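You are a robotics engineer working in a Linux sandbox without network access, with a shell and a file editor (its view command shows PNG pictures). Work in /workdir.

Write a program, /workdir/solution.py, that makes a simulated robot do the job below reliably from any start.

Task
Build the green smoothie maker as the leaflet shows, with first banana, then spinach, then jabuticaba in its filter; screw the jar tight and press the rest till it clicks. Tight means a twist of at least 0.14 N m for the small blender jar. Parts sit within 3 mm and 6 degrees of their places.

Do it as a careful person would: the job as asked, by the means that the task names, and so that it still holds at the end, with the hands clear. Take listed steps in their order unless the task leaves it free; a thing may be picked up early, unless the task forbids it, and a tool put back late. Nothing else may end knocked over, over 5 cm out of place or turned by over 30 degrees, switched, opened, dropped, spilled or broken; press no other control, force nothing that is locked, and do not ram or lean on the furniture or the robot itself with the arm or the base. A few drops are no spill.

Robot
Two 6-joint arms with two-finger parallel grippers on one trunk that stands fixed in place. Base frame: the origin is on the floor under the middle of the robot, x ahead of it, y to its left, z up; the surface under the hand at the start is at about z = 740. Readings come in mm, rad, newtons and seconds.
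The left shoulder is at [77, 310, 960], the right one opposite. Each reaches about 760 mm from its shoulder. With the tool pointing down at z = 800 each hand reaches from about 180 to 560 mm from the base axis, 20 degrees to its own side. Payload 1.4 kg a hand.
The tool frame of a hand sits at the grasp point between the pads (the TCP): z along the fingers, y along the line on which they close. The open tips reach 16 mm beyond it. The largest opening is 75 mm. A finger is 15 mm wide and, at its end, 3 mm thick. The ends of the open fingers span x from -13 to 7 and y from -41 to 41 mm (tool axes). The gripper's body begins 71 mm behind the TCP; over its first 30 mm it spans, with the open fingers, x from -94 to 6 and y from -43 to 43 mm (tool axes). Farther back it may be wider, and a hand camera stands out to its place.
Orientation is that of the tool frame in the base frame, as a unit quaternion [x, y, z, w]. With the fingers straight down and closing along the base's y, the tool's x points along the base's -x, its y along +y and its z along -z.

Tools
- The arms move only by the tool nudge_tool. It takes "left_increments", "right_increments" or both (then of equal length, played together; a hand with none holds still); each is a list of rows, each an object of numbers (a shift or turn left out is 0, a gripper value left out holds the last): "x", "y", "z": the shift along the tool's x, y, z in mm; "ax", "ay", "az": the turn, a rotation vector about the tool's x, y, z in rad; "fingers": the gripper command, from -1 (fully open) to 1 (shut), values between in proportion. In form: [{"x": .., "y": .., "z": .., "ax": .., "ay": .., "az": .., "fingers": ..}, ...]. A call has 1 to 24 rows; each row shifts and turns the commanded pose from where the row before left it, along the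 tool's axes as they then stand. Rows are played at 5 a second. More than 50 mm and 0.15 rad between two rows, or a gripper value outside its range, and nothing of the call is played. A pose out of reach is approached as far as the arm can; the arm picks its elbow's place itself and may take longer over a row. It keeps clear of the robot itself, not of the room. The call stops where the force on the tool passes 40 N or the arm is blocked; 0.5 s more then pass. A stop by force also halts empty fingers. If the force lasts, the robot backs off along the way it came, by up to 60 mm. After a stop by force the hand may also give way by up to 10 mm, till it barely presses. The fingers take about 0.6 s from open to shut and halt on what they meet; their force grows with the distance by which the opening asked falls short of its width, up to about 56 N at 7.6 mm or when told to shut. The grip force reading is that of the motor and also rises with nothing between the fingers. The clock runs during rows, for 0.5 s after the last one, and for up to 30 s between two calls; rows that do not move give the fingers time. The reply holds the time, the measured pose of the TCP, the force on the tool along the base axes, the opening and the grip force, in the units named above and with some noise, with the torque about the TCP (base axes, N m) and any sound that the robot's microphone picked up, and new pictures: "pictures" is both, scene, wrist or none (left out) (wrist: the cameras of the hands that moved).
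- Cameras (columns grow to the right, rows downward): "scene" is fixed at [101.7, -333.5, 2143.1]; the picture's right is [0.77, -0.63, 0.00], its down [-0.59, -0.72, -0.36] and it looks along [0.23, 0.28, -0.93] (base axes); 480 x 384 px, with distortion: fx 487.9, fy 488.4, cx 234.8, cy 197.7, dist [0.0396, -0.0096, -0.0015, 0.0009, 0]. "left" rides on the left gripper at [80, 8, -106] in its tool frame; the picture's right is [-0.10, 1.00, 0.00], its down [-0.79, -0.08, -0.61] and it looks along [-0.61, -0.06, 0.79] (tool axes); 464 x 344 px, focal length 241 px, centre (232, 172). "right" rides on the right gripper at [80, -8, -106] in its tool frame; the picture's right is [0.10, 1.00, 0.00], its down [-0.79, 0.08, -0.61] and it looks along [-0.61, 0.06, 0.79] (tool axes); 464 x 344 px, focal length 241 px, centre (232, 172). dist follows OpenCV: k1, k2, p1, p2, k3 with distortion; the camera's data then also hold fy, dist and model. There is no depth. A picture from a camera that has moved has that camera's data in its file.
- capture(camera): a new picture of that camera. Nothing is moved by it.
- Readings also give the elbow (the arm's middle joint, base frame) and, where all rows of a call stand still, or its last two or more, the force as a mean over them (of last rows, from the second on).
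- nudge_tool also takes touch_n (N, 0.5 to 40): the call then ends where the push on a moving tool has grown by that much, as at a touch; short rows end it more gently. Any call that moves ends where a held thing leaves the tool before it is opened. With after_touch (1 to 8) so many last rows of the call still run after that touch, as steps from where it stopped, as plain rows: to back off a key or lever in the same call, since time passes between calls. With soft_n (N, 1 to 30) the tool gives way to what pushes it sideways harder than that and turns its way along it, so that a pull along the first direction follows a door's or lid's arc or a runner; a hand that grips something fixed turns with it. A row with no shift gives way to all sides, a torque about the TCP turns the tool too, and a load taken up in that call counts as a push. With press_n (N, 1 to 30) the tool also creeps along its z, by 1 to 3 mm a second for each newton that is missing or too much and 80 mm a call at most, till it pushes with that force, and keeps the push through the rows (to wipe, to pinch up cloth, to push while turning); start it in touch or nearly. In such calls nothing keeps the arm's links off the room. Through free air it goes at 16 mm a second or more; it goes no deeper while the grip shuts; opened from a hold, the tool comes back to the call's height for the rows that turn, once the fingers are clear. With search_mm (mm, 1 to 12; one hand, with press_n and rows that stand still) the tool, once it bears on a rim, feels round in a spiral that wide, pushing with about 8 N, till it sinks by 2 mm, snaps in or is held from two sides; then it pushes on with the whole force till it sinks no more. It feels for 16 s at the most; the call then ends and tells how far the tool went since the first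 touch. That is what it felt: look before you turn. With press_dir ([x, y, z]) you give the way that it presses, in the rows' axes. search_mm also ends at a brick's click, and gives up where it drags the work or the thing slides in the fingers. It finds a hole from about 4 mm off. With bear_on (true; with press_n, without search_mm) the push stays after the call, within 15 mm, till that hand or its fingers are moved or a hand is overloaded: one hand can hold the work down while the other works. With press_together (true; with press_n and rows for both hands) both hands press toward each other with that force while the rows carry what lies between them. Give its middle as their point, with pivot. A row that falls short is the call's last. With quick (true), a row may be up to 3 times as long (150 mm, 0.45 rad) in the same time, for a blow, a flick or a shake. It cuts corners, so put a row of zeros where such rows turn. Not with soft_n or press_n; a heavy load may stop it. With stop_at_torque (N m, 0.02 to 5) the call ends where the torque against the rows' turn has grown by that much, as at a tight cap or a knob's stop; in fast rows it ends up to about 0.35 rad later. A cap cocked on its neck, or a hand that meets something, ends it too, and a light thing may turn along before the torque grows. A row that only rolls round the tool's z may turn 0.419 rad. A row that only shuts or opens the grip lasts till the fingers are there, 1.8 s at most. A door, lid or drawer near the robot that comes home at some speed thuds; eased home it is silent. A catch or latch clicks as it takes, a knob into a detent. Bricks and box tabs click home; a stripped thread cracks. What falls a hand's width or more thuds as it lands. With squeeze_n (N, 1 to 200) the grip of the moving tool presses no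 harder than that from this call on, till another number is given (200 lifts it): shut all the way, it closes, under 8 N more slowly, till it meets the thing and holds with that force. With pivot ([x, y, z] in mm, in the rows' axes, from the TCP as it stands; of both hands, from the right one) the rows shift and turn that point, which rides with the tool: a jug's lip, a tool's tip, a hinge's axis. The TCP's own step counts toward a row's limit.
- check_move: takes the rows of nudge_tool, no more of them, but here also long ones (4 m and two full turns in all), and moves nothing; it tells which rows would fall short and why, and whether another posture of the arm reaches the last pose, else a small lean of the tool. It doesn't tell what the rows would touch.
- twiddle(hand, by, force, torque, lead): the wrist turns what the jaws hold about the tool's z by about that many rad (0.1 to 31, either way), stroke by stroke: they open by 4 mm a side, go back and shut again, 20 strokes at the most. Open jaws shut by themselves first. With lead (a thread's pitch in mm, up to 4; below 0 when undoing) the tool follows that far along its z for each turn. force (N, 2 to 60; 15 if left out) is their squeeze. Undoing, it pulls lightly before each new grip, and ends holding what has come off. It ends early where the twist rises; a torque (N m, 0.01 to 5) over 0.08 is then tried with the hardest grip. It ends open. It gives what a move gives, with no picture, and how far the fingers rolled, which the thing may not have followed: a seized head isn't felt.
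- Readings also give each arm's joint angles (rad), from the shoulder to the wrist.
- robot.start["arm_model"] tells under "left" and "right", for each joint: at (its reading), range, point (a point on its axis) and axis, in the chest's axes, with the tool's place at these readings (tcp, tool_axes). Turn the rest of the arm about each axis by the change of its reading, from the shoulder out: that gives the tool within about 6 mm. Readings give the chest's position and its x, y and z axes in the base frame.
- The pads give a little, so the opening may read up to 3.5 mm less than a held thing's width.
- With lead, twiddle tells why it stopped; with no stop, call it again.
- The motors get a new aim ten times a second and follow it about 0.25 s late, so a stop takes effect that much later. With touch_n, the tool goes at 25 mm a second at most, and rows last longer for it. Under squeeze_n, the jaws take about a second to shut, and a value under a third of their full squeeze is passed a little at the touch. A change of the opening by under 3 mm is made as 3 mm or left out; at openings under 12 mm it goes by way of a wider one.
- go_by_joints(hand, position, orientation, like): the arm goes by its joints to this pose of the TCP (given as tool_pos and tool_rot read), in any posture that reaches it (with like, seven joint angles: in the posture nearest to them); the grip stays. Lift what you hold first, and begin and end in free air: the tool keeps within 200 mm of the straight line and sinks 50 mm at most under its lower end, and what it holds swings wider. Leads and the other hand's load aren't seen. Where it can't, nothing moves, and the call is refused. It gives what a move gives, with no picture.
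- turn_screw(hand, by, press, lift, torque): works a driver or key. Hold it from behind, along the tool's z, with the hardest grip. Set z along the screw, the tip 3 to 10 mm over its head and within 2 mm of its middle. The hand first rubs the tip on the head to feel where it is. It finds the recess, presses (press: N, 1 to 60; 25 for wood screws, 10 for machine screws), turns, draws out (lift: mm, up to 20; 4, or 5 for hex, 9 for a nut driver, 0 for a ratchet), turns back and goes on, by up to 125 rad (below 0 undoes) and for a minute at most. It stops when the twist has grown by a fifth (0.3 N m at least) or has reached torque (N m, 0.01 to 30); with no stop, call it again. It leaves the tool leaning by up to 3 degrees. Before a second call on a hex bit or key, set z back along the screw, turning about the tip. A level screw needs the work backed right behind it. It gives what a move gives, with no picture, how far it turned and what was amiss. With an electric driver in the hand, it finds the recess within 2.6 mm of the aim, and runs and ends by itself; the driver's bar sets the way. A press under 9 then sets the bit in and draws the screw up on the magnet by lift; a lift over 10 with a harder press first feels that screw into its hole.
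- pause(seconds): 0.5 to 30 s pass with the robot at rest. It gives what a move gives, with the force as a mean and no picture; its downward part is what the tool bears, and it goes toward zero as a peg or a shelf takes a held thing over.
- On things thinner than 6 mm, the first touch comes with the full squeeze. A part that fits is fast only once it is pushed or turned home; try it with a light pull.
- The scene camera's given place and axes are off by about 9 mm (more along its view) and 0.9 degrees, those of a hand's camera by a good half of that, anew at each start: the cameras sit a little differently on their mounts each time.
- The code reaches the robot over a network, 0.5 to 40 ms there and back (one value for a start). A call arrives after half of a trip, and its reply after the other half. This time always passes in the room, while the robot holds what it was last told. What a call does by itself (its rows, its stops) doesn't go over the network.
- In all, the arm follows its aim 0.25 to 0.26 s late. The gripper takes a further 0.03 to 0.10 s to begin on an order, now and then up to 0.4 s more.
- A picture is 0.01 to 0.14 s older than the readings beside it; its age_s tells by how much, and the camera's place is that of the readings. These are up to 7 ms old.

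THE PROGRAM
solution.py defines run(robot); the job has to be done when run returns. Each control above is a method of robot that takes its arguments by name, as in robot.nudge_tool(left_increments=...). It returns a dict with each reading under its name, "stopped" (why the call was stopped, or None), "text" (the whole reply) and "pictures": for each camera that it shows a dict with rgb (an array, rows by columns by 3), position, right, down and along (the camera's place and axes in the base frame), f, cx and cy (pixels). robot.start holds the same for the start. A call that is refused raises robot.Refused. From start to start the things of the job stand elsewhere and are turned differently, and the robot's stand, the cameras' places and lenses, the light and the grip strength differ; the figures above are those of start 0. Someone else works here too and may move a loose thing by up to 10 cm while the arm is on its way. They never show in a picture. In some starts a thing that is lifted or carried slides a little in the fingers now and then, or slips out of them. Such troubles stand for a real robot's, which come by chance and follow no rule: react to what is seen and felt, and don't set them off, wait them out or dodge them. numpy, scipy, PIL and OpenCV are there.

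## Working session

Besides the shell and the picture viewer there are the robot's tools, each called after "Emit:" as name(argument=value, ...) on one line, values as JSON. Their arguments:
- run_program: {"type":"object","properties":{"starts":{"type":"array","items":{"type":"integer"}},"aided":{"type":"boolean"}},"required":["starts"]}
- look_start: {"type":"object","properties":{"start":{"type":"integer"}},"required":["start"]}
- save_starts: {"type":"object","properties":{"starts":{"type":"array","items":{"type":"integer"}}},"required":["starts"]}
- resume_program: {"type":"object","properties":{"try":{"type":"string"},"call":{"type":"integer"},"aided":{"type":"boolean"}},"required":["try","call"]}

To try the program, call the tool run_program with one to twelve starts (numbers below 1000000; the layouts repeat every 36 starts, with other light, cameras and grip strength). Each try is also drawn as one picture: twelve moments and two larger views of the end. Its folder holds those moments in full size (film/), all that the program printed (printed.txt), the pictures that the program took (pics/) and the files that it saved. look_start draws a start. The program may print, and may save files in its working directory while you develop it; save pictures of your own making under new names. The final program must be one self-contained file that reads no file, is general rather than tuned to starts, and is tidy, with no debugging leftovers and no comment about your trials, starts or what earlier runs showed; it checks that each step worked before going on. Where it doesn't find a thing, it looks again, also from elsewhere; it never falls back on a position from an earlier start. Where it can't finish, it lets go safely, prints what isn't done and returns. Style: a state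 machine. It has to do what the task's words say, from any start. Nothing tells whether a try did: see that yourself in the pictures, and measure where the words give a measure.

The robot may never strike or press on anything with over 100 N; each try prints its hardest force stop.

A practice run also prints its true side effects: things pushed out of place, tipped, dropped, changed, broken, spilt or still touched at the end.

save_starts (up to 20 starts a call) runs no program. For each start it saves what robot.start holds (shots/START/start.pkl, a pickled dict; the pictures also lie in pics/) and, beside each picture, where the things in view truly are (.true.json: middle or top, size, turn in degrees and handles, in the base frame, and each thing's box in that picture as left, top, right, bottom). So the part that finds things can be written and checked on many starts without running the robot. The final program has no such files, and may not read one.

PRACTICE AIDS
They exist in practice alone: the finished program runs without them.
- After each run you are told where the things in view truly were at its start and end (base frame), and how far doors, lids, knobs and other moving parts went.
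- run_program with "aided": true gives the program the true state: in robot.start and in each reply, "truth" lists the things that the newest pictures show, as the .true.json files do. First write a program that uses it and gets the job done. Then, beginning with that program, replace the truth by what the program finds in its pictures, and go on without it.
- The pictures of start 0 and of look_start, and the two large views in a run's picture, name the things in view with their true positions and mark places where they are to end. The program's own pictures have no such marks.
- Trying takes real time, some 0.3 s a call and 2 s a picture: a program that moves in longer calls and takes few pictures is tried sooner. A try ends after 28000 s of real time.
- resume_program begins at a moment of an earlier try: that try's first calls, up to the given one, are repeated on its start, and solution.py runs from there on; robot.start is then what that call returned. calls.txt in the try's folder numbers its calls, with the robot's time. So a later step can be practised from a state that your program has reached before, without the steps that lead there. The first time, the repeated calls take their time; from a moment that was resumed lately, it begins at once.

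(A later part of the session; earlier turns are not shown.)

```bash
cd /workdir && cat src/e_arm.py
```

```text
# ---------------------------------------------------------------- moving an arm

STILL = [{}, {}]
OPEN = 75.0
CAMERA_TILT = 37.7                      # degrees between a hand camera's axis and the fingers
TIP = np.array([2.0, 0.0, 12.0])        # the middle of the fingertips, in the tool's frame
CORNER = np.array([7.0, 0.0, 15.2])     # their lowest corner when the tool leans

# Balls (tool x, y, z and radius) that fill the camera with its stalk, the gripper's body and the wrist.
HAND = np.array([(80, 0, -106, 22), (40, 0, -115, 14), (-44, 0, -125, 42), (-44, 0, -175, 42), (-44, 0, -225, 42)]
                + [(x, y, -84, 16) for x in (-8, -44, -80) for y in (-38, 0, 38)], float)
# The same for a finger, with y counted from its gripping face.
FINGER_BALLS = ((2, 1.5, 11, 4), (-2, 3, -5, 7), (-10, 4, -25, 12), (-25, 6, -50, 18))


class Trouble(Exception):
    """Something did not go as it should."""


def fingers_for(opening):
    return float(np.clip(1 - 2 * opening / OPEN, -1, 1))


def between(start, goal, share):
    return displaced(start, share * change_between(start, goal))


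def fingertips_at(point, yaw, pitch, aside=0.0, ahead=0.0, flare=0.0):
    """The tool pose with the fingertips as low as the point, and so far to its left and ahead of it.

    The flare (rad) suits the fingers to a wall beside the point that widens upward.
    """
    axes = turn(-np.sign(aside) * flare * heading(yaw)) @ leaning(yaw, pitch)
    point = point + aside * heading(yaw + np.pi / 2) + ahead * heading(yaw)
    return pose_of(axes, point - axes @ TIP * (1, 1, 0) - axes @ CORNER * UP)


def rows_along(poses, times):
    """Rows for nudge_tool that ease along the poses, which take these times (in rows) to reach."""
    count = int(times[-1] + 2.5)
    speeds = np.minimum(np.minimum(np.arange(count) + 1, count - np.arange(count)), 3)
    marks = np.interp(np.cumsum(speeds) / speeds.sum() * times[-1], times, np.arange(len(poses))) * (1 - 1e-9)
    stops = poses[:1] + [between(poses[int(mark)], poses[int(mark) + 1], mark % 1) for mark in marks]
    steps = [change_between(np.eye(4), inverse(start) @ goal) for start, goal in zip(stops, stops[1:])]
    return [dict(zip(("x", "y", "z", "ax", "ay", "az"), step.tolist())) for step in steps]


class Arm(Limb):
    """An arm that is sent to true poses, and exerts forces by bending its soft joints."""
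    STICTION = np.array([0.0049, 0.0055, 0.0045, 0.0045, 0.0035, 0.0035])   # rad by which a joint trails its aim
    STIFFNESS = np.array([80, 80, 80, 12, 12, 12]) * 1000.0                # N mm per rad
    FLEX = np.array([0.1, 0.065, 0.16, 0, 0, 0])                           # share by which the links give as well

    def __init__(self, robot, side, slot):
        super().__init__(side, robot.start, slot)
        self.robot, self.belief = robot, None
        self.lag, self.effort = np.zeros(6), np.zeros(3)
        self.clicked = False

    def nudge(self, rows, **options):
        for first in range(0, len(rows), 24):
            reply = self.robot.nudge_tool(**{self.side + "_increments": rows[first:first + 24]}, **options)
            for limb in self.belief.limbs:
                before = limb.angles
                limb.read(reply)
                self.belief.note_move(limb, limb.angles - before)
            self.clicked |= any(sound in reply.get("heard", "") for sound in ("click", "snap", "pop"))
            stopped = reply["stopped"] or next((reply[key] for key in reply if "out of reach" in key), None)
            if stopped:
                self.note_aim(self.motors, np.zeros(3))
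                raise Trouble(f"the {self.side} arm fell short: {stopped}")

    def angles_for(self, goal, near=None):
        """The joint readings at which the tool truly stands at the goal, and by how much it misses that."""
        near = self.angles if near is None else near
        link = shifted(goal, -self.shift) @ inverse(self.tool)
        angles, miss = self.chain.solve(link, near + self.error(near), self.error(near))
        return angles - self.error(angles - self.error(near)), miss

    def reaches(self, goal, elbow=0.75):
        """Whether the goal is in reach, with the elbow bent by at least so much."""
        angles, miss = self.angles_for(goal)
        return miss < 0.5 and angles[2] > elbow and (np.abs(angles[:, None] - self.chain.limits) > 0.06).all()

    def toward(self, point, aside=0.0):
        """The yaw at which this arm faces the point, or a place so far to the left of it."""
        way = point - self.chain.points[0]
        return bearing(way) + aside / np.linalg.norm(way[:2])

    def lead(self, angles, force):
        """How far the motors' aim has to lead these joint angles for the tool to exert this force."""
        pose, points, axes = self.chain.forward(angles)
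        return np.cross(axes, pose[:3, 3] - points) @ force / self.STIFFNESS

    @property
    def aim(self):
        return self.angles + self.lag + self.lead(self.angles, self.effort)

    def note_aim(self, aim, effort):
        self.lag, self.effort = aim - self.angles - self.lead(self.angles, effort), effort

    def rows_for(self, aims, pace):
        """The rows that lead the motors' aim along these joint angles, by at most pace mm a row."""
        poses = [self.chain.forward(angles)[0] for angles in aims]
        steps = np.array([change_between(*pair) for pair in zip(poses, poses[1:])])
        lengths = np.c_[np.linalg.norm(steps[:, :3], axis=1), 300 * np.linalg.norm(steps[:, 3:], axis=1),
                        280 * np.abs(np.diff(aims, axis=0))]
        return rows_along(poses, np.r_[0, np.cumsum(lengths.max(1) + 1e-3)] / pace)

    def go(self, *goals, pace=35, opening=None):
        """Moves the tool through these true poses."""
        angles, lag, aims = self.angles, self.lag, [self.aim]
        for start, goal in zip((self.pose, *goals), goals):
            count = int(np.linalg.norm(change_between(start, goal) * np.repeat([1, 200], 3)) / 25) + 1
            for pose in (between(start, goal, share) for share in np.arange(1, count + 1) / count):
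                ahead, miss = self.angles_for(pose, angles)
                if miss > 10:
                    raise Trouble(f"the {self.side} arm cannot reach {goal[:3, 3].round()}")
                lag = np.clip(lag + 4 * (ahead - angles), -self.STICTION, self.STICTION)
                aims += [at + lag + self.lead(at, self.effort) for at in (angles, ahead)]
                angles = ahead
        rows = self.rows_for(aims, pace)
        if opening is not None:
            rows[0]["fingers"] = fingers_for(opening)
        self.nudge(rows + STILL)
        if np.abs(aims[-1] - aims[0]).max() > 0.12 and pace > 6:
            self.come_to_rest()
        self.note_aim(aims[-1], self.effort)
        self.lag = np.clip(self.lag, -self.STICTION, self.STICTION)

    def come_to_rest(self):
        for _ in range(5):
            before = self.angles
            self.nudge([{}])
            if np.abs(self.angles - before).max() < 0.01:
                break

    def settle(self, goal, pace):
        """Moves to a true pose, and makes up for what the soft joints fall short."""
        for attempt in range(4):
            self.go(goal, pace=3 if attempt else pace)
            if np.linalg.norm(change_between(self.pose, goal) * (1, 1, 0.5, 50, 50, 50)) < 0.9:
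                break

    def push(self, newtons, toward=None, along=(), pace=8):
        """Pushes down, or toward a point, till further notice. Meanwhile it may strain along some poses."""
        angles, aims = self.angles, [self.aim]
        for pose in along or [self.pose]:
            angles = self.angles_for(pose, angles)[0]
            force = newtons * (-UP if toward is None else unit(toward - pose[:3, 3]))
            aims.append(angles + self.lead(angles, force))
        self.nudge(self.rows_for(aims, pace) + STILL)
        self.note_aim(aims[-1], force)

    def press(self, newtons):
        """Presses straight down for a moment, from a light touch."""
        aims = np.linspace(self.aim, self.angles + self.lead(self.angles, -newtons * UP) * (1 + self.FLEX), 7)
        pace = 1.4 * newtons
        self.nudge(self.rows_for(aims, pace) + 2 * STILL + self.rows_for(aims[::-1], pace) + STILL)
        self.note_aim(aims[0], self.effort)

    def twist_about(self, point):
        """The anticlockwise torque (N m) on the tool about the vertical through the point."""
        return (self.torque + np.cross(self.pose[:3, 3] - point, self.force) / 1000)[2]

    def set_fingers(self, opening, **options):
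        self.nudge([{"fingers": fingers_for(opening)}] + STILL, **options)

    def look(self):
        picture = Picture(self.robot.capture(camera=self.side)["pictures"][self.side])
        for limb in self.belief.limbs:
            picture.cover_gripper(inverse(self.camera) @ limb.pose, limb.opening, PALM if limb is self else BODY)
        return self.view(picture)

    def clearance(self, pose, opening=None, but=None):
        """How far the hand, with what it holds, would stay from the table and from the other parts."""
        half = (self.opening if opening is None else opening) / 2
        balls = np.vstack([HAND, [(x, sign * (half + y), z, radius) for x, y, z, radius in FINGER_BALLS for sign in (1, -1)]])
        for part in self.belief.parts.values():
            if part.carrier is self:
                balls = np.vstack([balls, np.pad(carry(part.local, part.shape.rims[::8]), ((0, 0), (0, 1)))])
        points, radii = carry(pose, balls[:, :3]), balls[:, 3]
        gaps = points[:, 2] - np.where(radii > 12, BOARD_Z, TABLE_Z - 5)
        for part in self.belief.parts.values():
            if part.found and part is not but and part.carrier is not self:
                foot = part.foot
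                for radius, top in part.shape.bulk:
                    beyond = np.c_[np.linalg.norm(points[:, :2] - foot[:2], axis=1) - radius, points[:, 2] - foot[2] - top]
                    gaps = np.minimum(gaps, np.linalg.norm(np.maximum(beyond, 0), axis=1) + np.minimum(beyond.max(1), 0))
        return (gaps - radii).min()

    def leaned(self, pose, pivot, elbow=0.75):
        """The pose, with the fingers swung up about the pivot as far as it takes to bring it within reach."""
        poses = (turned_about(pivot, -np.radians(lean) * pose[:3, 1]) @ pose for lean in range(45))
        return next((p for p in poses if self.reaches(p, elbow)), pose)

    def drawn_in(self, pose):
        """The pose, or the nearest one to it toward the shoulder that is in easy reach."""
        back = -heading(self.toward(pose[:3, 3]))
        return next((p for p in (shifted(pose, back * step) for step in range(0, 200, 15)) if self.reaches(p)), pose)

    def rise(self, height):
        """Lifts the fingertips straight up to this height."""
        tip = carry(self.pose, CORNER)
        lifts = np.linspace(0, max(height - tip[2], 0), 4)[1:, None] * UP
        self.go(*(self.leaned(shifted(self.pose, lift), tip + lift, 0.62) for lift in lifts), pace=10)

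    def travel(self, goal, pace=35, opening=None):
        """Goes to a pose in free air by a way that is in reach and keeps clear of everything known."""
        start, ways = self.pose, []
        ends = [(self.clearance(pose), pose[:3, 3]) for pose in (start, goal)]
        for lift in (None, 0, 40, 90, 150, 220):
            height = max(start[2, 3], goal[2, 3]) + (lift or 0)
            vias = [] if lift is None else [self.drawn_in(shifted(p, UP * (height - p[2, 3]))) for p in (start, goal)]
            stops = [start, *vias, goal]
            poses = [between(a, b, share) for a, b in zip(stops, stops[1:]) for share in np.linspace(0, 1, 13)]
            if all(self.angles_for(p)[1] < 5 for p in poses[::3]):
                wanted = [min(40, *(gap + 0.4 * np.linalg.norm(p[:3, 3] - at) for gap, at in ends)) for p in poses]
                ways.append((max(want - self.clearance(p) for want, p in zip(wanted, poses)), stops[1:]))
                if ways[-1][0] < 3:
                    break
        lack, stops = min(ways, key=lambda way: way[0], default=(np.inf, None))
        if lack > 25:
            raise Trouble(f"the {self.side} arm has no free way to {goal[:3, 3].round()}")
        self.go(*stops, pace=pace, opening=opening)

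    def vantage(self, target, distance, slant, swing=0.0, below=19):
        """A free pose in reach from which the camera has the target so many degrees below its axis.

        The slant is that of the line of sight, in degrees from straight down. The swing (rad) turns
        that line toward the robot's middle.
        """
        yaw = self.toward(target) + (swing if self.side == "right" else -swing)
        for farther, flatter in product((0, 40, -30), (0, -8, 8, -16, 16, -24, 24)):
            axes = leaning(yaw, slant + flatter + below - CAMERA_TILT)
            eye = target - (distance + farther) * leaning(yaw, slant + flatter)[:, 2]
            pose = pose_of(axes, eye - axes @ self.mount[:3, 3])
            if self.reaches(pose) and self.clearance(pose) > 25:
                return pose
        return None
```

```bash
cd /workdir && cat src/c_vision.py && sed -n 1,170p src/d_belief.py
```

```text
# ---------------------------------------------------------------- pictures

# One finger's outline as its camera sees it: tool x, distance from the gripping face, tool z.
FINGER = np.array([(-47.1, 1.4, -38), (-31.7, 0.8, -18), (-14.5, -0.2, 2), (-2.8, -0.3, 14.5), (6.9, 0, 15.2),
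                   (7.5, 2.3, 15), (7.9, 4.7, 0), (7.9, 6.9, -12), (8.3, 10.5, -22), (8.4, 18, -40)])
FINGER_ROOT = np.array([(8, 28, -66), (8, -2, -66), (-70, -2, -66)])
PALM = np.array([(8, -70, -57), (8, 70, -57), (8, 70, -100), (8, -70, -100)])
BODY = np.array(list(product((8, -80), (-45, 45), (-66, -170))))

# Weights on log(red / green), log(blue / green) and log(brightness): a clear border of the colour is a step of 1.
HUES = {"black": (0, 0, -2.5), "blue": (-2, 2, 0), "red": (2.5, 0, 0), "orange": (2, -2, 0), "yellow": (-5, -7, 0),
        "green": (-3, -2, -0.5), "purple": (2.5, 2.5, -0.5), "white": (-7, 7, 0), "glass": (-9, 9, 0), "bare": (2.5, 0, 0)}

# The ranges of the same three values within each colour, the first two counted from the grey of the gripper.
TINTS = {"black": ((-0.35, 0.15), (-0.25, 0.25), (0, 4.45)), "blue": ((-0.8, -0.2), (0.25, 0.9), (0, 6)),
         "red": ((0.6, 1.3), (-0.35, 0.25), (0, 6)), "orange": ((0.3, 0.7), (-1.1, -0.4), (0, 6)),
         "yellow": ((-0.08, 0.22), (-0.6, -0.22), (4.2, 6)), "green": ((-0.5, -0.13), (-0.8, -0.3), (0, 4.6)),
         "purple": ((0.13, 0.45), (0, 0.35), (0, 4.5)), "white": ((-0.2, 0.12), (-0.17, 0.25), (4.3, 6)),
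         "metal": ((-0.2, 0.12), (-0.17, 0.25), (4.2, 6)), "glass": ((-0.15, 0.1), (-0.22, 0.1), (4.5, 6))}


def sample(image, spots):
    spots = spots.astype(np.float32)
    return cv2.remap(image, spots[..., 0], spots[..., 1], cv2.INTER_LINEAR, borderMode=cv2.BORDER_REPLICATE)


def blurred(image, width):
    return cv2.GaussianBlur(image, (0, 0), width)


def gradient(image):
    return [cv2.Sobel(image, cv2.CV_32F, 1 - k, k) / 8 for k in (0, 1)]


def peak_offsets(steps, strength, score):
    """Per row, where the strength peaks at the best-scored step, between the steps."""
    rows, best = np.arange(len(score)), score[:, 1:-1].argmax(1) + 1
    before, at, after = (strength[rows, best + k] for k in (-1, 0, 1))
    between = np.clip(0.5 * (before - after) / np.minimum(before - 2 * at + after, -1e-6), -0.5, 0.5)
    return steps[best] + between * (steps[1] - steps[0]), best


class Picture:
    """A hand camera's picture, prepared for finding edges. Points are given in the camera's frame."""

    def __init__(self, data):
        self.focal, self.centre = data["f"], np.array([data["cx"], data["cy"]])
        axes = Rotation.from_matrix(np.array([data["right"], data["down"], data["along"]]).T).as_matrix()
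        self.given_pose = pose_of(axes, data["position"])
        self.rgb = blurred(data["rgb"].astype(np.float32), 0.6)
        self.rgb *= 120 / np.percentile(self.rgb[:200].mean(2), 70)
        logs = np.log(blurred(self.rgb, 0.7) + 8)
        self.logs = np.dstack([logs[..., 0] - logs[..., 1], logs[..., 2] - logs[..., 1], logs.max(2)])
        self.covered = np.zeros(self.rgb.shape[:2], bool)
        self.fields = {}

    def project(self, points):
        return points[..., :2] / np.maximum(points[..., 2:], 1) * self.focal + self.centre

    def normals(self, points, across):
        """The ways across the edges, in the picture."""
        rays = unit(points)
        return unit((across - rays * (across * rays).sum(1, keepdims=True))[:, :2])

    def slopes(self, points, normals, about=0):
        """How each point's picture moves along its normal with a shift, and with a turn about a point."""
        push = np.c_[normals, -(normals * points[:, :2]).sum(1) / points[:, 2]] * self.focal / points[:, 2:]
        return np.c_[push, np.cross(points - about, push)]

    def shows(self, spots):
        """Which spots lie in the picture and beside the gripper."""
        height, width = self.covered.shape
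        column, row = np.clip(spots[..., 0], 0, width - 1), np.clip(spots[..., 1], 0, height - 1)
        inside = (column > 2) & (column < width - 3) & (row > 2) & (row < height - 3)
        return inside & ~self.covered[row.astype(int), column.astype(int)]

    def cover_gripper(self, pose, opening, body):
        """Leaves out what a gripper at this pose before the camera hides."""
        mask = np.zeros(self.covered.shape, np.uint8)
        pieces = [body]
        for sign in (1, -1):
            for piece in (FINGER[1:8], np.vstack([FINGER[[0, 1, 7, 8, 9]], FINGER_ROOT])):
                pieces.append((piece + (0, opening / 2, 0)) * (1, sign, 1))
        for piece in pieces:
            corners = carry(pose, piece)
            if corners[:, 2].min() > 15:
                cv2.fillConvexPoly(mask, cv2.convexHull(self.project(corners).round().astype(np.int32)), 1)
        self.covered |= cv2.dilate(mask, np.ones((7, 7), np.uint8)) > 0

    def hue(self, colour):
        return self.logs @ np.float32(HUES[colour])

    def tinted(self, points, colour):
        """The share of the points that have about this colour, among those that the picture shows."""
        spots = self.project(points)
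        grey = np.median(self.logs[-22:, 180:290], (0, 1)) * (1, 1, 0)
        values, (low, high) = sample(self.logs, spots[None])[0] - grey, np.transpose(TINTS[colour])
        shown = self.shows(spots)
        return ((values > low - 0.04) & (values < high + 0.04)).all(1)[shown].sum() / max(shown.sum(), 1)

    def field(self, colour):
        """Per pixel, the way out of the colour; without a colour, the way across any edge, at twice its angle."""
        if colour not in self.fields:
            if colour:
                field = -3.2 * np.dstack(gradient(blurred(self.hue(colour), 0.7)))
            else:
                right, down = gradient(np.sqrt(self.rgb + 4))
                field = np.dstack([(right ** 2 - down ** 2).sum(2), 2 * (right * down).sum(2)]) / 0.15
            field = field / np.sqrt(0.25 + (field ** 2).sum(2, keepdims=True))
            self.fields[colour] = blurred(field * ~self.covered[..., None], 0.9)
        return self.fields[colour]

    def match(self, spots, normals, outward, colour):
        """How well edges with these normals lie at each set of spots, from 0 to about 1."""
        doubled = np.c_[normals[:, 0] ** 2 - normals[:, 1] ** 2, 2 * normals[:, 0] * normals[:, 1]]
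        shown = self.shows(spots)
        total = 0.5 * ((sample(self.field(None), spots) * doubled).sum(2) * shown).sum(1)
        if outward.any():
            along = (sample(self.field(colour), spots[:, outward]) * normals[outward]).sum(2)
            total += (along * shown[:, outward]).sum(1)
        weights = 0.5 + outward
        return total / (0.7 * shown @ weights + 0.3 * weights.sum())

    def nearest_edges(self, spots, normals, outward, colour, reach):
        """How far along its normal from each spot an edge lies, and how clear that edge is (0 to 1)."""
        steps = np.arange(-reach - 0.5, reach + 0.6, 0.5)
        beside = np.c_[-normals[:, 1], normals[:, 0]][:, None]

        def step_in(image, span):
            return sum(sign * sample(image, spots[:, None] + k * beside + normals[:, None] * (steps[:, None] - sign * span))
                       for k in (-1, 0, 1) for sign in (1, -1)) / 3

        strength = np.linalg.norm(step_in(self.rgb, 0.6), axis=-1) / 12
        level = sample(self.rgb, spots[:, None] + normals[:, None] * steps[:, None]).mean(2)
        clear = np.clip((strength * np.sqrt(120 / (level + 10)) - 0.25) / 0.6, 0, 1)
        score = np.tanh(strength / 1.5)
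        if outward.any():
            fall = step_in(self.hue(colour), 2.5 if colour == "glass" else 1.5)[outward]
            if colour == "glass":
                strength[outward], clear[outward], score[outward] = fall, 1, 1
            least = 0.6 if colour == "white" else 0
            clear[outward] *= np.clip((fall - 0.15) / 0.35, least, 1)
            score[outward] *= np.maximum(np.tanh(fall), least)
        clear *= (strength >= np.roll(strength, 1, 1)) & (strength > np.roll(strength, -1, 1))
        offsets, best = peak_offsets(steps, strength, score * (clear > 0) * np.exp(-0.5 * (steps / (0.7 * reach)) ** 2))
        return offsets, clear[np.arange(len(best)), best]


def fit_mount(pictures, mount, opening):
    """Where the camera truly sits on the tool, from the open fingers' outlines."""
    share = (np.arange(7)[:, None, None] + 0.5) / 7
    along = np.tile(np.diff(FINGER, axis=0), (7, 1))
    points = (FINGER[:-1] + share * np.diff(FINGER, axis=0)).reshape(-1, 3) + (0, opening / 2, 0)
    points = carry(inverse(mount), np.vstack([points, points * (1, -1, 1)]))
    along = np.vstack([along, -along * (1, -1, 1)]) @ mount[:3, :3]
    lens, light = pictures[0], np.mean([np.sqrt(p.rgb.mean(2) + 4) for p in pictures], 0)
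    normals = lens.normals(points, np.cross(along, points))
    shifts = np.array(list(product(np.arange(-15, 15.1, 1.5), repeat=3)))
    spots = lens.project(points + shifts[:, None])
    steps = sample(light, spots + 2 * normals) - sample(light, spots - 2 * normals)
    error = np.r_[shifts[np.minimum(steps, 2.5).sum(1).argmax()], 0, 0, 0]
    prior = np.diag(1 / np.r_[[4.0] * 3, [0.008] * 3] ** 2)
    for reach in (4, 3, 3, 2, 2, 1.5):
        moved = carry(pose_of(turn(error[3:]), error[:3]), points)
        normals, steps = lens.normals(moved, np.cross(along, moved)), np.arange(-reach - 0.5, reach + 0.6, 0.5)
        line = lens.project(moved)[:, None] + normals[:, None] * steps[:, None]
        strength = sample(light, line + 0.5 * normals[:, None]) - sample(light, line - 0.5 * normals[:, None])
        offsets, _ = peak_offsets(steps, strength, strength)
        weights = (strength.max(1) > 0.25) / (1 + (4 * offsets / reach) ** 2)
        slopes = lens.slopes(moved, normals)
        weighted = slopes.T * weights / 0.5
        error += np.linalg.solve(weighted @ slopes + prior, weighted @ offsets - prior @ error)
    return mount @ inverse(pose_of(turn(error[3:]), error[:3]))


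# ---------------------------------------------------------------- where things are

LIMB_ERRORS = 27
ERRORS = LIMB_ERRORS * len(SIDES) + 6 * len(SHAPES)
SIZE_ERROR = 0.15
EDGE_ERROR = 0.0015     # rad
PALE_SHARES = {"glass": (0.24, 0.32), "white": (0.28, 0.45), "metal": (0.33, 0.5)}
BEARINGS = np.radians(np.arange(-180, 180, 2))


def spread(flat, up=None, tilt=0.0):
    """Standard deviations of a pose: sideways, upward, and of its tilt in degrees."""
    return np.r_[flat, flat, flat if up is None else up, np.radians([tilt, tilt, tilt])]


class Part:
    """A part, placed in the frame of what carries it: the room (None), the base or a hand."""

    def __init__(self, name, slot):
        self.name, self.shape, self.slot = name, SHAPES[name], slot
        self.carrier, self.local = None, None
        # The shares of its edges that have to fit where it is expected, and anywhere else.
        self.least_share, self.clear_share = PALE_SHARES.get(self.shape.colour, (0.36, 0.52))
        self.pale = self.shape.colour in PALE_SHARES

    @property
    def found(self):
        return self.local is not None

    @property
    def frame(self):
        return self.carrier.pose if self.carrier else np.eye(4)

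    @property
    def pose(self):
        return self.frame @ self.local

    @property
    def foot(self):
        return self.pose[:3, 3]

    @property
    def size_error(self):
        """The outline of glass is vague, and rubber gives in a grip."""
        if self.shape.rubber and isinstance(self.carrier, Limb):
            return 2.0
        return 1.0 if self.shape.colour == "glass" else SIZE_ERROR

    def motion(self):
        """The twist that each of the estimate's errors gives this part."""
        motion = self.carrier.motion() if self.carrier else np.zeros((6, ERRORS))
        motion[:, self.slot] = twist_at(self.foot, self.frame[:3, :3])
        return motion

    def correct(self, change):
        if self.found:
            self.local = displaced(self.local, change)


class Limb:
    """An arm's readings and their errors: each joint's offset, slope and play, the tool's seat and the arm's shift."""
    OFFSET = np.radians([1, 1, 1, 3.5, 3.5, 3.5])
    SLOPE = np.full(6, 0.01)
    PLAY = np.radians([0.05, 0.04, 0.04, 0.08, 0.06, 0.06])
    BACKLASH = np.array([0.0019, 0, 0, 0, 0, 0])
    TIP_ERROR = 4.0

    def __init__(self, side, start, slot):
        self.side, self.slot = side, slot
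        self.chain = Chain(start["arm_model"][side], np.array(start["chest position"]))
        self.errors = np.zeros(LIMB_ERRORS)
        self.offset, self.slope, self.play, self.seat, self.shift = np.split(self.errors, [6, 12, 18, 24])
        self.angles = self.chain.home
        self.read(start)
        self.mount = inverse(self.reading) @ Picture(start["pictures"][side]).given_pose

    def read(self, reply):
        self.reading = pose_of(Rotation.from_quat(reply[self.side + "_tool_rot"]).as_matrix(),
                               reply[self.side + "_tool_pos"])
        self.motors = np.array(reply[self.side + "_joint angles"])[Chain.JOINTS]
        self.angles = np.clip(self.angles, self.motors - self.BACKLASH, self.motors + self.BACKLASH)
        self.opening = reply[self.side + "_grip_width"]
        self.force = np.array(reply[self.side + "_ft_force"])
        self.torque = np.array(reply[self.side + "_wrist_torque"])

    def error(self, angles):
        return self.offset + self.play + self.slope * (angles - self.chain.home)

    @property
    def tool(self):
        """The true tool in the frame of the chain's last link."""
        return inverse(self.chain.forward(self.motors)[0]) @ self.reading @ displaced(np.eye(4), self.seat)

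    @property
    def pose(self):
        return shifted(self.chain.forward(self.angles + self.error(self.angles))[0] @ self.tool, self.shift)

    @property
    def camera(self):
        return self.pose @ self.mount

    def motion(self):
        pose, points, axes = self.chain.forward(self.angles + self.error(self.angles))
        joints = np.c_[np.cross(points + self.shift, axes), axes].T
        motion = np.zeros((6, ERRORS))
        motion[:, self.slot] = np.c_[joints, joints * (self.angles - self.chain.home), joints,
                                     twist_at(pose[:3, 3] + self.shift, pose[:3, :3]), np.eye(6, 3)]
        return motion

    def correct(self, change):
        self.errors += change

    def first_doubt(self):
        """The errors are large, but together they leave the tool's position about right."""
        tip = np.linalg.solve(twist_at(self.pose[:3, 3]), self.motion()[:, self.slot])[:3] / self.TIP_ERROR
        deviations = np.r_[self.OFFSET, self.SLOPE, self.PLAY, spread(1.2, tilt=0.3), 30, 30, 30]
        return np.linalg.inv(np.diag(deviations ** -2.0) + tip.T @ tip)

    def view(self, picture):
        """This arm as it stood for the picture. It shares all later corrections of the errors."""
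        view = copy(self)
        view.picture = picture
        return view


def visible_edges(shape, pose, others=()):
    """The edges that the other shapes do not hide, with the shape at this pose before the camera."""
    points, across, outward = shape.edges(inverse(pose)[:3, 3])
    points, across = carry(pose, points), across @ pose[:3, :3].T
    free = points[:, 2] > 40
    for other, place in [*others, (shape, pose)]:
        free &= ~hidden_by(other.skin, place, points)
        if other.colour == shape.colour:
            outward &= ~hidden_by(other.own, place, 2 * (points + 1.5 * across))
    shape.kept = shape.labels[free]
    return points[free], across[free], outward[free] & (shape.colour in HUES)


@dataclass
class Sighting:
    """A part fitted to a picture: the change to its pose before the camera, and the share of its edges that fit."""
    change: np.ndarray
    information: np.ndarray
    share: float = 0.0


class Belief:
    """The parts' poses and the arms' errors, with their joint uncertainty (a Kalman filter)."""

    def __init__(self, limbs):
        self.limbs = limbs
        first = LIMB_ERRORS * len(limbs)
        self.parts = {name: Part(name, slice(first + 6 * i, first + 6 * i + 6)) for i, name in enumerate(SHAPES)}
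        self.doubt = block_diag(*(limb.first_doubt() for limb in limbs), np.zeros((ERRORS - first, ERRORS - first)))

    def put(self, part, pose, deviations, carrier=None):
        """Starts the part's estimate anew, at a pose in its carrier's frame."""
        part.carrier, part.local = carrier, pose
        self.doubt[part.slot], self.doubt[:, part.slot] = 0, 0
        self.loosen(part, deviations)

    def loosen(self, part, deviations):
        """Allows for the part having moved; the deviations are in its own axes."""
        axes = np.kron(np.eye(2), part.local[:3, :3])
        self.doubt[part.slot, part.slot] += axes @ np.diag(np.square(deviations)) @ axes.T

    def note_move(self, limb, turned):
        """A joint's play is taken up anew whenever it turns."""
```

```bash
cd /workdir && sed -n 170,340p src/d_belief.py
```

```text
        """A joint's play is taken up anew whenever it turns."""
        kept = np.exp(-np.abs(turned) / 0.01)
        offset, play = (np.arange(6) + limb.slot.start + k for k in (0, 12))
        limb.play *= kept
        self.doubt[play] *= kept[:, None]
        self.doubt[:, play] *= kept
        self.doubt[play, play] += (1 - kept ** 2) * limb.PLAY ** 2
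        self.doubt[offset, offset] += (0.003 * turned) ** 2

    def before(self, view, part):
        """The part's pose before the camera, how it depends on the errors, and the doubt about it."""
        camera = view.camera
        pose = inverse(camera) @ part.pose
        slopes = np.linalg.solve(twist_at(part.foot, camera[:3, :3]), part.motion() - view.motion())
        lever = pose[:3, 2] * part.shape.height / 2
        middle, noise = pose[:3, 3] + lever, np.diag(spread(0.2, tilt=0.5) ** 2)
        size_error = np.hypot(part.size_error, EDGE_ERROR * np.linalg.norm(middle))
        noise[:3, :3] += np.outer(middle, middle) * (size_error / part.shape.radius) ** 2
        doubt = slopes @ self.doubt @ slopes.T + twist_at(lever) @ noise @ twist_at(lever).T
        return pose, slopes, doubt

    def neighbours(self, view, part):
        """The shapes and poses, before the camera, of the parts that lie about the same way."""
        to_camera = inverse(view.camera)
        way = unit(carry(to_camera @ part.pose, part.shape.height / 2 * UP))
        others = [(other.shape, to_camera @ other.pose) for other in self.parts.values() if other.found and other is not part]
        return [(shape, pose) for shape, pose in others
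                if np.linalg.norm(np.cross(carry(pose, shape.height / 2 * UP), way)) < 170]

    def shown_share(self, view, part):
        """How much of the part's outline the picture should show."""
        pose = inverse(view.camera) @ part.pose
        if pose[2, 3] < 0 or np.linalg.norm(pose[:3, 3]) > 600:
            return 0.0
        points = visible_edges(part.shape, pose, self.neighbours(view, part))[0]
        return view.picture.shows(view.picture.project(points)).sum() / max(len(visible_edges(part.shape, pose)[0]), 1)

    def rough_fit(self, picture, shape, pose, doubt, others):
        """The change, among those that the doubt allows, that lays the most edges on the picture's."""
        points, across, outward = (a[::2] for a in visible_edges(shape, pose, others))
        if len(points) < 8:
            return np.zeros(6), 0.0
        normals = picture.normals(points, across)
        root = np.linalg.cholesky(doubt)
        moves = picture.slopes(points, normals, pose[:3, 3]) @ root
        sizes, ways = np.linalg.eigh(moves.T @ moves / len(points))
        counts, pitch = np.full(6, ERRORS), 1.3
        while np.prod(2.0 * counts + 1) > 20000:
            counts, pitch = (3.2 * np.sqrt(np.abs(sizes)) / pitch + 0.3).astype(int), pitch * 1.1
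        grid = np.stack(np.meshgrid(*[np.arange(-n, n + 1) * 3.2 / (n + 0.5) for n in counts]), -1).reshape(-1, 6)
        grid = grid[(grid ** 2).sum(1) < 3.6 ** 2]
        changes = (grid @ (root @ ways).T).astype(np.float32)
        levers = np.cross(np.eye(3)[:, None], points - pose[:3, 3]).astype(np.float32)
        moved = points.astype(np.float32) + changes[:, None, :3] + np.tensordot(changes[:, 3:], levers, 1)
        scores = picture.match(picture.project(moved), normals, outward, shape.colour)
        best = (scores - 0.004 * (grid ** 2).sum(1)).argmax()
        return changes[best].astype(float), scores[best]

    def fit(self, view, part, beside=1000.0):
        """Fits the part to the picture, near where it is believed to be and at most about so far beside that."""
        pose, _, doubt = self.before(view, part)
        picture, others, prior, ray = view.picture, self.neighbours(view, part), np.linalg.inv(doubt), unit(pose[:3, 3])
        narrowed = np.linalg.inv(prior + np.pad(np.eye(3) - np.outer(ray, ray), (0, 3)) * (3 / beside) ** 2)
        change, score = self.rough_fit(picture, part.shape, pose, narrowed, others)
        share, information = 0.0, np.zeros((6, 6))
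        for reach in (4, 3, 3, 2, 2, 1.5) if score > 0.1 else ():
            place = displaced(pose, change)
            points, across, outward = visible_edges(part.shape, place, others)
            seen = picture.shows(picture.project(points))
            if seen.sum() < 20:
                return Sighting(change, information)
            points, across, outward = points[seen], across[seen], outward[seen]
            normals = picture.normals(points, across)
            offsets, clear = picture.nearest_edges(picture.project(points), normals, outward, part.shape.colour, reach)
            worth = np.where(outward, 1, 0.4)
            weights = worth * clear / (1 + (offsets / (0.25 * reach + 0.3)) ** 2) ** 2
            slopes = picture.slopes(points, normals, place[:3, 3])
            information = 2 * slopes.T * weights @ slopes
            change = change + np.linalg.solve(information + prior, 2 * slopes.T * weights @ offsets - prior @ change)
            share = weights.sum() / worth.sum()
        return Sighting(change, information, share)

    def accept(self, view, part, sighting):
        """Corrects all estimates by a sighting."""
        pose, slopes, doubt = self.before(view, part)
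        gain = self.doubt @ slopes.T @ np.linalg.inv(doubt)
        goal, miss = displaced(pose, slopes @ gain @ sighting.change), sighting.change
        for _ in range(3):
            for thing in [*self.limbs, *self.parts.values()]:
                thing.correct(gain[thing.slot] @ miss)
            miss = change_between(inverse(view.camera) @ part.pose, goal)
        self.doubt -= gain @ (doubt - np.linalg.inv(np.linalg.inv(doubt) + sighting.information)) @ gain.T
        self.doubt = (self.doubt + self.doubt.T) / 2

    def sight(self, view, part, leeway=3.0):
        """Tells whether the part is seen, and then corrects the estimates. It may have moved by about the leeway."""
        if not part.found or self.shown_share(view, part) < 0.2:
            return False
        sighting, doubt = self.fit(view, part), self.doubt.copy()
        if leeway:
            self.loosen(part, spread(leeway, tilt=leeway if part.carrier else 0.3))
            farther = self.fit(view, part)
            if farther.share > max(sighting.share + 0.1, part.clear_share):
                sighting = farther
            else:
                self.doubt = doubt
        if sighting.share > part.least_share:
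            self.accept(view, part, sighting)
        return sighting.share > part.least_share

    def likely_places(self, view, shape):
        """The few places on the table at which the picture looks most like the shape."""
        picture, to_camera, finds = view.picture, inverse(view.camera), []
        shifts = np.array([(x, y, 0) for x, y in product(np.arange(-24, 25, 2), repeat=2)])
        for x, y in product(range(200, 760, 50), range(-550, 560, 50)):
            pose = to_camera @ pose_of(position=(x, y, shape.rests_at))
            if np.linalg.norm(pose[:3, 3]) < 560 and picture.shows(picture.project(carry(pose, shape.height / 2 * UP))):
                points, across, outward = (a[::2] for a in visible_edges(shape, pose))
                if len(points) > 8:
                    spots = picture.project(points + (shifts @ pose[:3, :3].T)[:, None])
                    scores = picture.match(spots, picture.normals(points, across), outward, shape.colour)
                    finds.append((scores.max(), shifts[scores.argmax()] + (x, y, shape.rests_at)))
        return [place for score, place in sorted(finds, key=lambda find: -find[0])[:4] if score > 0.15]

    def evidence(self, view, part):
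        """How much the picture speaks for the part lying about where it was put; below 0 it speaks against."""
        if self.shown_share(view, part) < 0.45:
            return 0.0
        sighting = self.fit(view, part, beside=15)
        pose = displaced(inverse(view.camera) @ part.pose, sighting.change)
        points, across, _ = visible_edges(part.shape, pose, self.neighbours(view, part))
        tinted = view.picture.tinted(points - 2.5 * across, part.shape.colour) if sighting.share else 0
        return sighting.share * min(1, tinted / 0.4) - part.least_share

    def search(self, views, part, height_doubt):
        """Seeks the part all over the table. Tells whether it was found; if not, its estimate stays."""
        before, finds = (part.carrier, part.local, self.doubt.copy()), []
        others = [other for other in self.parts.values() if other.found and not other.carrier and other is not part]
        for place in [place for view in views for place in self.likely_places(view, part.shape)]:
            if (all(np.linalg.norm((other.foot - place)[:2]) > 0.7 * (other.shape.radius + part.shape.radius) for other in others)
                    and all(np.linalg.norm(tried - place) > 8 for _, tried in finds)):
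                self.put(part, pose_of(position=place), spread(100, height_doubt, 0.3))
                finds.append(([self.evidence(view, part) for view in views], place))
        votes, place = max(finds, key=lambda find: sum(find[0]), default=([], None))
        self.rating = sum(votes)
        if sum(votes) < part.clear_share - part.least_share:
            part.carrier, part.local, self.doubt = before
            return False
        self.put(part, pose_of(position=place), spread(100, height_doubt, 0.3))
        for vote, view in sorted(zip(votes, views), key=lambda pair: -pair[0]):
            if vote > 0:
                self.accept(view, part, self.fit(view, part, beside=15))
        return True

    def rate_bearings(self, view, part, rods):
        """How well the picture shows these rods on the part at each of BEARINGS."""
        picture, pose = view.picture, inverse(view.camera) @ pose_of(position=part.foot)
        others, scores = self.neighbours(view, part) + [(part.shape, pose)], np.zeros(len(BEARINGS))
        for (i, angle), (shape, place) in product(enumerate(BEARINGS), rods):
            points, across, outward = visible_edges(shape, pose @ pose_of(turn(angle * UP)) @ place, others)
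            if len(points) > 8:
                spots = picture.project(points) + np.array(list(product((-1, 0, 1), repeat=2)))[:, None]
                scores[i] += picture.match(spots, picture.normals(points, across), outward, shape.colour).max()
        return scores / len(rods)
```

```bash
cd /workdir && sed -n 1,300p src/f_job.py
```

```text
# ---------------------------------------------------------------- the job

@dataclass(frozen=True)
class Step:
    """How a part is gripped and set in."""
    name: str
    low: float              # height of the fingertips over its foot
    width: float            # of what they pinch
    squeeze: float          # N
    mouth: float            # height of its foot over the base's deck where it is lined up,
    down: float             # where it is let go,
    seat: float             # and where it comes to rest
    wall: float = 0.0       # radius of the wall that is pinched, unless it is gripped across
    flare: float = 0.0      # rad by which that wall widens upward
    weight: float = 0.0     # N, where it bends the arm
    touch: float = 0.0      # N with which it is set down, unless it is let fall
    face: tuple = ()        # if it clicks: the height of a face to press on, and the fingers' opening for that


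STEPS = (
    Step("clutch", 6, 23.5, 40, 14, 3, 0.4, touch=3, face=(17, 14)),
    Step("pad", 0, 30.1, 14, 16, 14, 0, wall=34.2),
    Step("collar", 27, 8.5, 50, 17, 8, 6, wall=45, touch=3, face=(16, 42)),
    Step("impeller", 13.5, 12.7, 50, 51, 23, 22, touch=3),
    Step("gasket", -1, 7.8, 12, 51, 49, 26, wall=35.8),
    Step("jar", 134, 5.1, 200, 52, 36, 35, wall=47.6, flare=0.093, weight=3, touch=1.5),
    Step("filter", 129, 40.5, 30, 45, 26, 26),
    Step("banana", 27, 26.9, 3.5, 171, 153, 44),
    Step("spinach", 10, 27.6, 3.5, 171, 162, 83.5),
    Step("jabuticaba", 9, 25.5, 3.5, 171, 162, 112.5),
    Step("lid", 15, 46.7, 50, 187, 173.5, 172, touch=3, face=(13, 66)),
    Step("cap", 17, 40.2, 50, 205, 188.5, 187, touch=3, face=(28, 20)),
)
FRUIT = ("banana", "spinach", "jabuticaba")
BALLS = FRUIT[1:]
LANDMARKS = ("base", "collar", "pad", "jar", "filter", "lid")
SEARCH_ORDER = ("pad", "gasket", "clutch", *FRUIT[::-1], "base", "collar", "lid", "filter", "jar", "cap", "impeller")

# Rounds of poses (x, y, z, yaw, pitch) from which the left camera sees the table; the right one mirrors them.
LOOKOUTS = (((330, 300, 1005, 0, 0), (430, 300, 980, 0, 8), (440, 120, 990, -0.4, 20), (320, 300, 935, 0, 45)),
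            ((380, 400, 990, -0.5, 20), (380, 200, 990, 0.5, 20), (260, 200, 1000, -0.4, 0), (500, 300, 980, 0, 25)))

MOST_TRIES = 6          # for each part
CLICK_FORCE = 21.0      # N
THREAD_PITCH = 4.0      # the jar is tight after about one turn
STROKE = 1.05           # rad that the wrist turns the jar in one go
STROKE_LOSS = 0.07      # rad that the closing fingers drag it back
TIGHT = 0.28            # N m over the twist of the free thread


class State(Enum):
    SURVEY = auto()     # find all parts
    LOCATE = auto()     # make sure of the next one
    SEEK = auto()       # find it anew
    GRASP = auto()
    CARRY = auto()
    INSERT = auto()
    RELEASE = auto()
    TAMP = auto()       # press it with the fingertips till it clicks
    CHECK = auto()
    SCREW = auto()
    TIGHTEN = auto()
    FACE = auto()       # turn the jar's handle to where the leaflet has it
    ADVANCE = auto()
    RECOVER = auto()
    PUT_BACK = auto()
    GIVE_UP = auto()
    FINISH = auto()
    END = auto()


class Job:
    """The state machine. Each state has a method of its name, which returns the next state.

    One arm, the worker, handles the part while the other one, the observer, watches from the side.
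    """

    def __init__(self, robot):
        self.robot = robot
        self.arms = [Arm(robot, side, slice(i * LIMB_ERRORS, (i + 1) * LIMB_ERRORS)) for i, side in enumerate(SIDES)]
        self.belief = Belief(self.arms)
        for arm in self.arms:
            arm.belief = self.belief
        self.worker, self.observer = self.arms
        self.parts = self.belief.parts
        self.base = self.parts["base"]
        self.todo, self.tries = list(STEPS), 0
        self.state, self.failed = State.SURVEY, None
        self.origin, self.yaw, self.pitch, self.aside = None, 0.0, 0.0, 0.0     # of the present grip
        self.sank = False                                                       # the part was felt to go in
        self.handle, self.screwed, self.free_twists = None, 0.0, []             # of the jar

    def run(self):
        while self.state is not State.END:
            try:
                self.state = getattr(self, self.state.name.lower())()
            except (Trouble, self.robot.Refused) as trouble:
                print(f"{self.state.name.lower()}: {trouble}")
                if self.state not in (State.RECOVER, State.GIVE_UP, State.FINISH):
                    self.failed = self.state
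                self.state = {State.GIVE_UP: State.FINISH, State.FINISH: State.END}.get(self.state, State.RECOVER)
        print(f"Not done: {', '.join(step.name for step in self.todo)}." if self.todo else "The smoothie maker is built.")

    @property
    def step(self):
        return self.todo[0]

    @property
    def part(self):
        return self.parts[self.step.name]

    @property
    def top(self):
        """The height over the deck of what is built so far."""
        return max(part.foot[2] + part.shape.height for part in self.parts.values()
                   if self.base in (part, part.carrier)) - self.base.foot[2]

    def on_axis(self, height):
        return self.base.foot + height * UP

    def off_seat(self, height):
        """From the place at this height over the deck to the part's foot."""
        return self.part.foot - self.on_axis(height)

    def seat(self, height, deviations):
        self.belief.put(self.part, pose_of(position=height * UP), deviations, self.base)

    def gripping(self):
        return 0.5 * self.step.width < self.worker.opening < self.step.width + 6

    # ------------------------------------------------------------ seeing

    def sight_loose(self, view, but=()):
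        """The parts on the table that are seen where they should be, and those that are missed there."""
        shown = [part for part in map(self.parts.get, SEARCH_ORDER) if part.found and not part.carrier
                 and part not in but and self.belief.shown_share(view, part) > 0.45]
        seen = [part for part in shown if self.belief.sight(view, part)]
        return seen, [part for part in shown if part not in seen]

    def sight_landmarks(self, view, names):
        return any([self.belief.sight(view, part, 0 if part.carrier else 3) for part in map(self.parts.get, names)
                    if self.base in (part, part.carrier) and part is not self.part])

    def watch(self, leeway=3):
        """Both cameras look at the assembly. Tells whether the part was seen."""
        seen = False
        for arm in (self.observer, self.worker):
            view = arm.look()
            if not self.sight_landmarks(view, LANDMARKS[:2]) and arm is self.observer:
                raise Trouble("the base is not seen where it was")
            self.sight_landmarks(view, LANDMARKS[2:])
            seen |= self.belief.sight(view, self.part, leeway)
        return seen

    def lookouts(self):
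        return [[(arm, pose_of(leaning(sign * yaw, pitch), (x, sign * y, z)))
                 for arm, sign in zip(self.arms, (1, -1)) for x, y, z, yaw, pitch in poses] for poses in LOOKOUTS]

    def look_for(self, parts, rounds, height_doubt):
        """Looks from round after round of poses till all these parts are found. Tells whether they were."""
        views = []
        for posts in rounds:
            for arm, pose in posts:
                if parts and pose is not None and arm.reaches(pose, 0.62) and self.part.carrier is not arm:
                    arm.travel(pose, opening=OPEN)
                    views.append(arm.look())
                    self.sight_loose(views[-1], but=parts)
                    parts = [part for part in parts if part.pale or not self.belief.search(views[-1:], part, height_doubt)]
            parts = [part for part in parts if not self.belief.search(views, part, height_doubt)]
        return not parts

    def find_anew(self, arm, part, height_doubt):
        """Looks for the part about its last place, and then all over the table."""
        near = [(arm, arm.vantage(part.foot + part.shape.height / 2 * UP, 330, slant, swing))
                for slant, swing in ((48, 0), (55, 0.5), (55, -0.5), (35, 0))] if part.found else []
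        if not self.look_for([part], [near, *self.lookouts()], height_doubt):
            raise Trouble(f"the {part.name} is not to be found")

    def post(self, arm, height):
        """Brings the arm to where it sees the assembly about this height."""
        distance, swing = (400, 0.45) if self.step.name == "jar" else (340 + 0.6 * self.step.wall, 0.25)
        pose = arm.vantage(self.on_axis(height), distance, 62, swing, below=12)
        if pose is None:
            raise Trouble(f"the {arm.side} arm has no place to watch the base from")
        if np.linalg.norm(pose[:3, 3] - arm.pose[:3, 3]) > 25:
            arm.travel(pose, opening=OPEN)

    def observe(self):
        """Brings the observer to its post, and makes sure of the base."""
        for _ in range(3):
            self.post(self.observer, (self.step.mouth + self.part.shape.height) / 2)
            view = self.observer.look()
            if self.sight_landmarks(view, LANDMARKS[:2]):
                return
            if not self.belief.search([view], self.base, 1.0):
                self.find_anew(self.observer, self.base, 1.0)
        raise Trouble("the base is not seen from the side")

    def find_handle(self, views):
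        """Takes the bearing of the jar's handle from the views, near the one that is expected."""
        scores = sum(self.belief.rate_bearings(view, self.part, HANDLE) for view in views)
        if self.handle is not None:
            scores += 0.15 * np.cos(BEARINGS - self.handle)
        self.handle = BEARINGS[scores.argmax()]

    # ------------------------------------------------------------ picking up

    def survey(self):
        rounds = self.lookouts()
        for arm in self.arms:
            arm.go(next(pose for posted, pose in rounds[0] if posted is arm), opening=OPEN)
            pictures = [Picture(self.robot.start["pictures"][arm.side]), arm.look().picture]
            arm.mount = fit_mount(pictures, arm.mount, OPEN)
        self.look_for([self.parts[name] for name in SEARCH_ORDER if not self.parts[name].found], rounds, 0.7)
        if not self.base.found:
            raise Trouble("the base is not to be found")
        return State.LOCATE

    def locate(self):
        part = self.part
        if not part.found:
            return State.SEEK
        self.worker, self.observer = self.arms if part.foot[1] > 0 else self.arms[::-1]
        self.observe()
        pose = self.worker.vantage(part.foot + part.shape.height / 2 * UP, 235 + 0.6 * part.shape.height, 45)
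        if pose is None:
            raise Trouble(f"the {part.name} is out of reach")
        self.worker.travel(pose, opening=self.step.width + 20)
        view = self.worker.look()
        seen, missed = self.sight_loose(view)
        for other in missed:
            if not other.pale and other not in (part, self.base):
                self.belief.search([view], other, 4.0)
        if part not in seen:
            return State.SEEK
        if part.name == "jar":
            self.handle = None
            self.find_handle([view])
        return State.GRASP

    def seek(self):
        self.tries += 1
        if self.tries > MOST_TRIES:
            return State.GIVE_UP
        self.find_anew(self.worker, self.part, 5.0)
        return State.LOCATE

    def grip(self, foot, yaw, pitch, aside):
        step = self.step
        return fingertips_at(foot + step.low * UP, yaw, pitch, aside, 5.5 if step.flare else 0, step.flare)

    def plan_grip(self):
        """Chooses a grip that is free here and leans far enough to reach the part's place on the base."""
        arm, step, foot, grips = self.worker, self.step, self.part.foot, []
        inner = step.wall if arm.side == "right" else -step.wall
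        for aside in {inner, -inner}:
            yaw = arm.toward(self.base.foot, aside)
            needed = 2 + next((pitch for pitch in range(22, 70, 2) if step.name in BALLS or all(
                arm.reaches(self.grip(self.on_axis(z), yaw, pitch, aside)) for z in (step.down, step.mouth))), 70)
            for less, swing in product(range(0, 21, 2), (0, 0.25, -0.25, 0.5, -0.5, 0.8, -0.8)):
                yaw = arm.toward(foot, aside) + swing
                pose = self.grip(foot, yaw, needed - less, aside)
                by_handle = step.name == "jar" and np.cos(self.handle - yaw - np.sign(aside) * np.pi / 2) > 0.6
                if not by_handle and arm.reaches(pose) and arm.reaches(shifted(pose, 45 * UP)):
                    free = min(arm.clearance(pose, but=self.part), 10)
                    grips.append((free - less - 3 * abs(swing) - 4 * (aside != inner), free, yaw, needed - less, aside))
        grips = [grip for grip in grips if grip[1] > 0]
        if not grips:
            raise Trouble(f"there is no free grip on the {step.name}")
        self.yaw, self.pitch, self.aside = max(grips)[2:]

    def grasp(self):
        arm, part, step = self.worker, self.part, self.step
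        self.plan_grip()

        def over(gap):
            return self.grip(part.foot + gap * UP, self.yaw, self.pitch, self.aside)

        clear = part.shape.height - step.low + 10
        arm.travel(over(clear + 20), pace=25)
        seen = self.belief.sight(arm.look(), part)
        arm.go(over(clear), pace=10)
        if not (self.belief.sight(arm.look(), part) or seen):
            return State.SEEK
        arm.settle(over(0), pace=6)
        self.belief.sight(arm.look(), part)
        if np.linalg.norm(change_between(arm.pose, over(0))[:3]) > 1.5:
            arm.settle(over(0), pace=3)
        arm.set_fingers(0, squeeze_n=step.squeeze)
        if not self.gripping():
            raise Trouble(f"the fingers closed to {arm.opening:.0f} mm on the {step.name}")
        self.origin, self.sank = part.foot, False
        self.belief.put(part, inverse(arm.pose) @ part.pose, np.r_[1, 2, 1, np.radians([2, 3, 2])], arm)
        if step.weight:
            arm.push(-step.weight)
        arm.rise(part.foot[2] + step.low + 35)
        self.belief.sight(arm.look(), part)
        return State.CARRY
```

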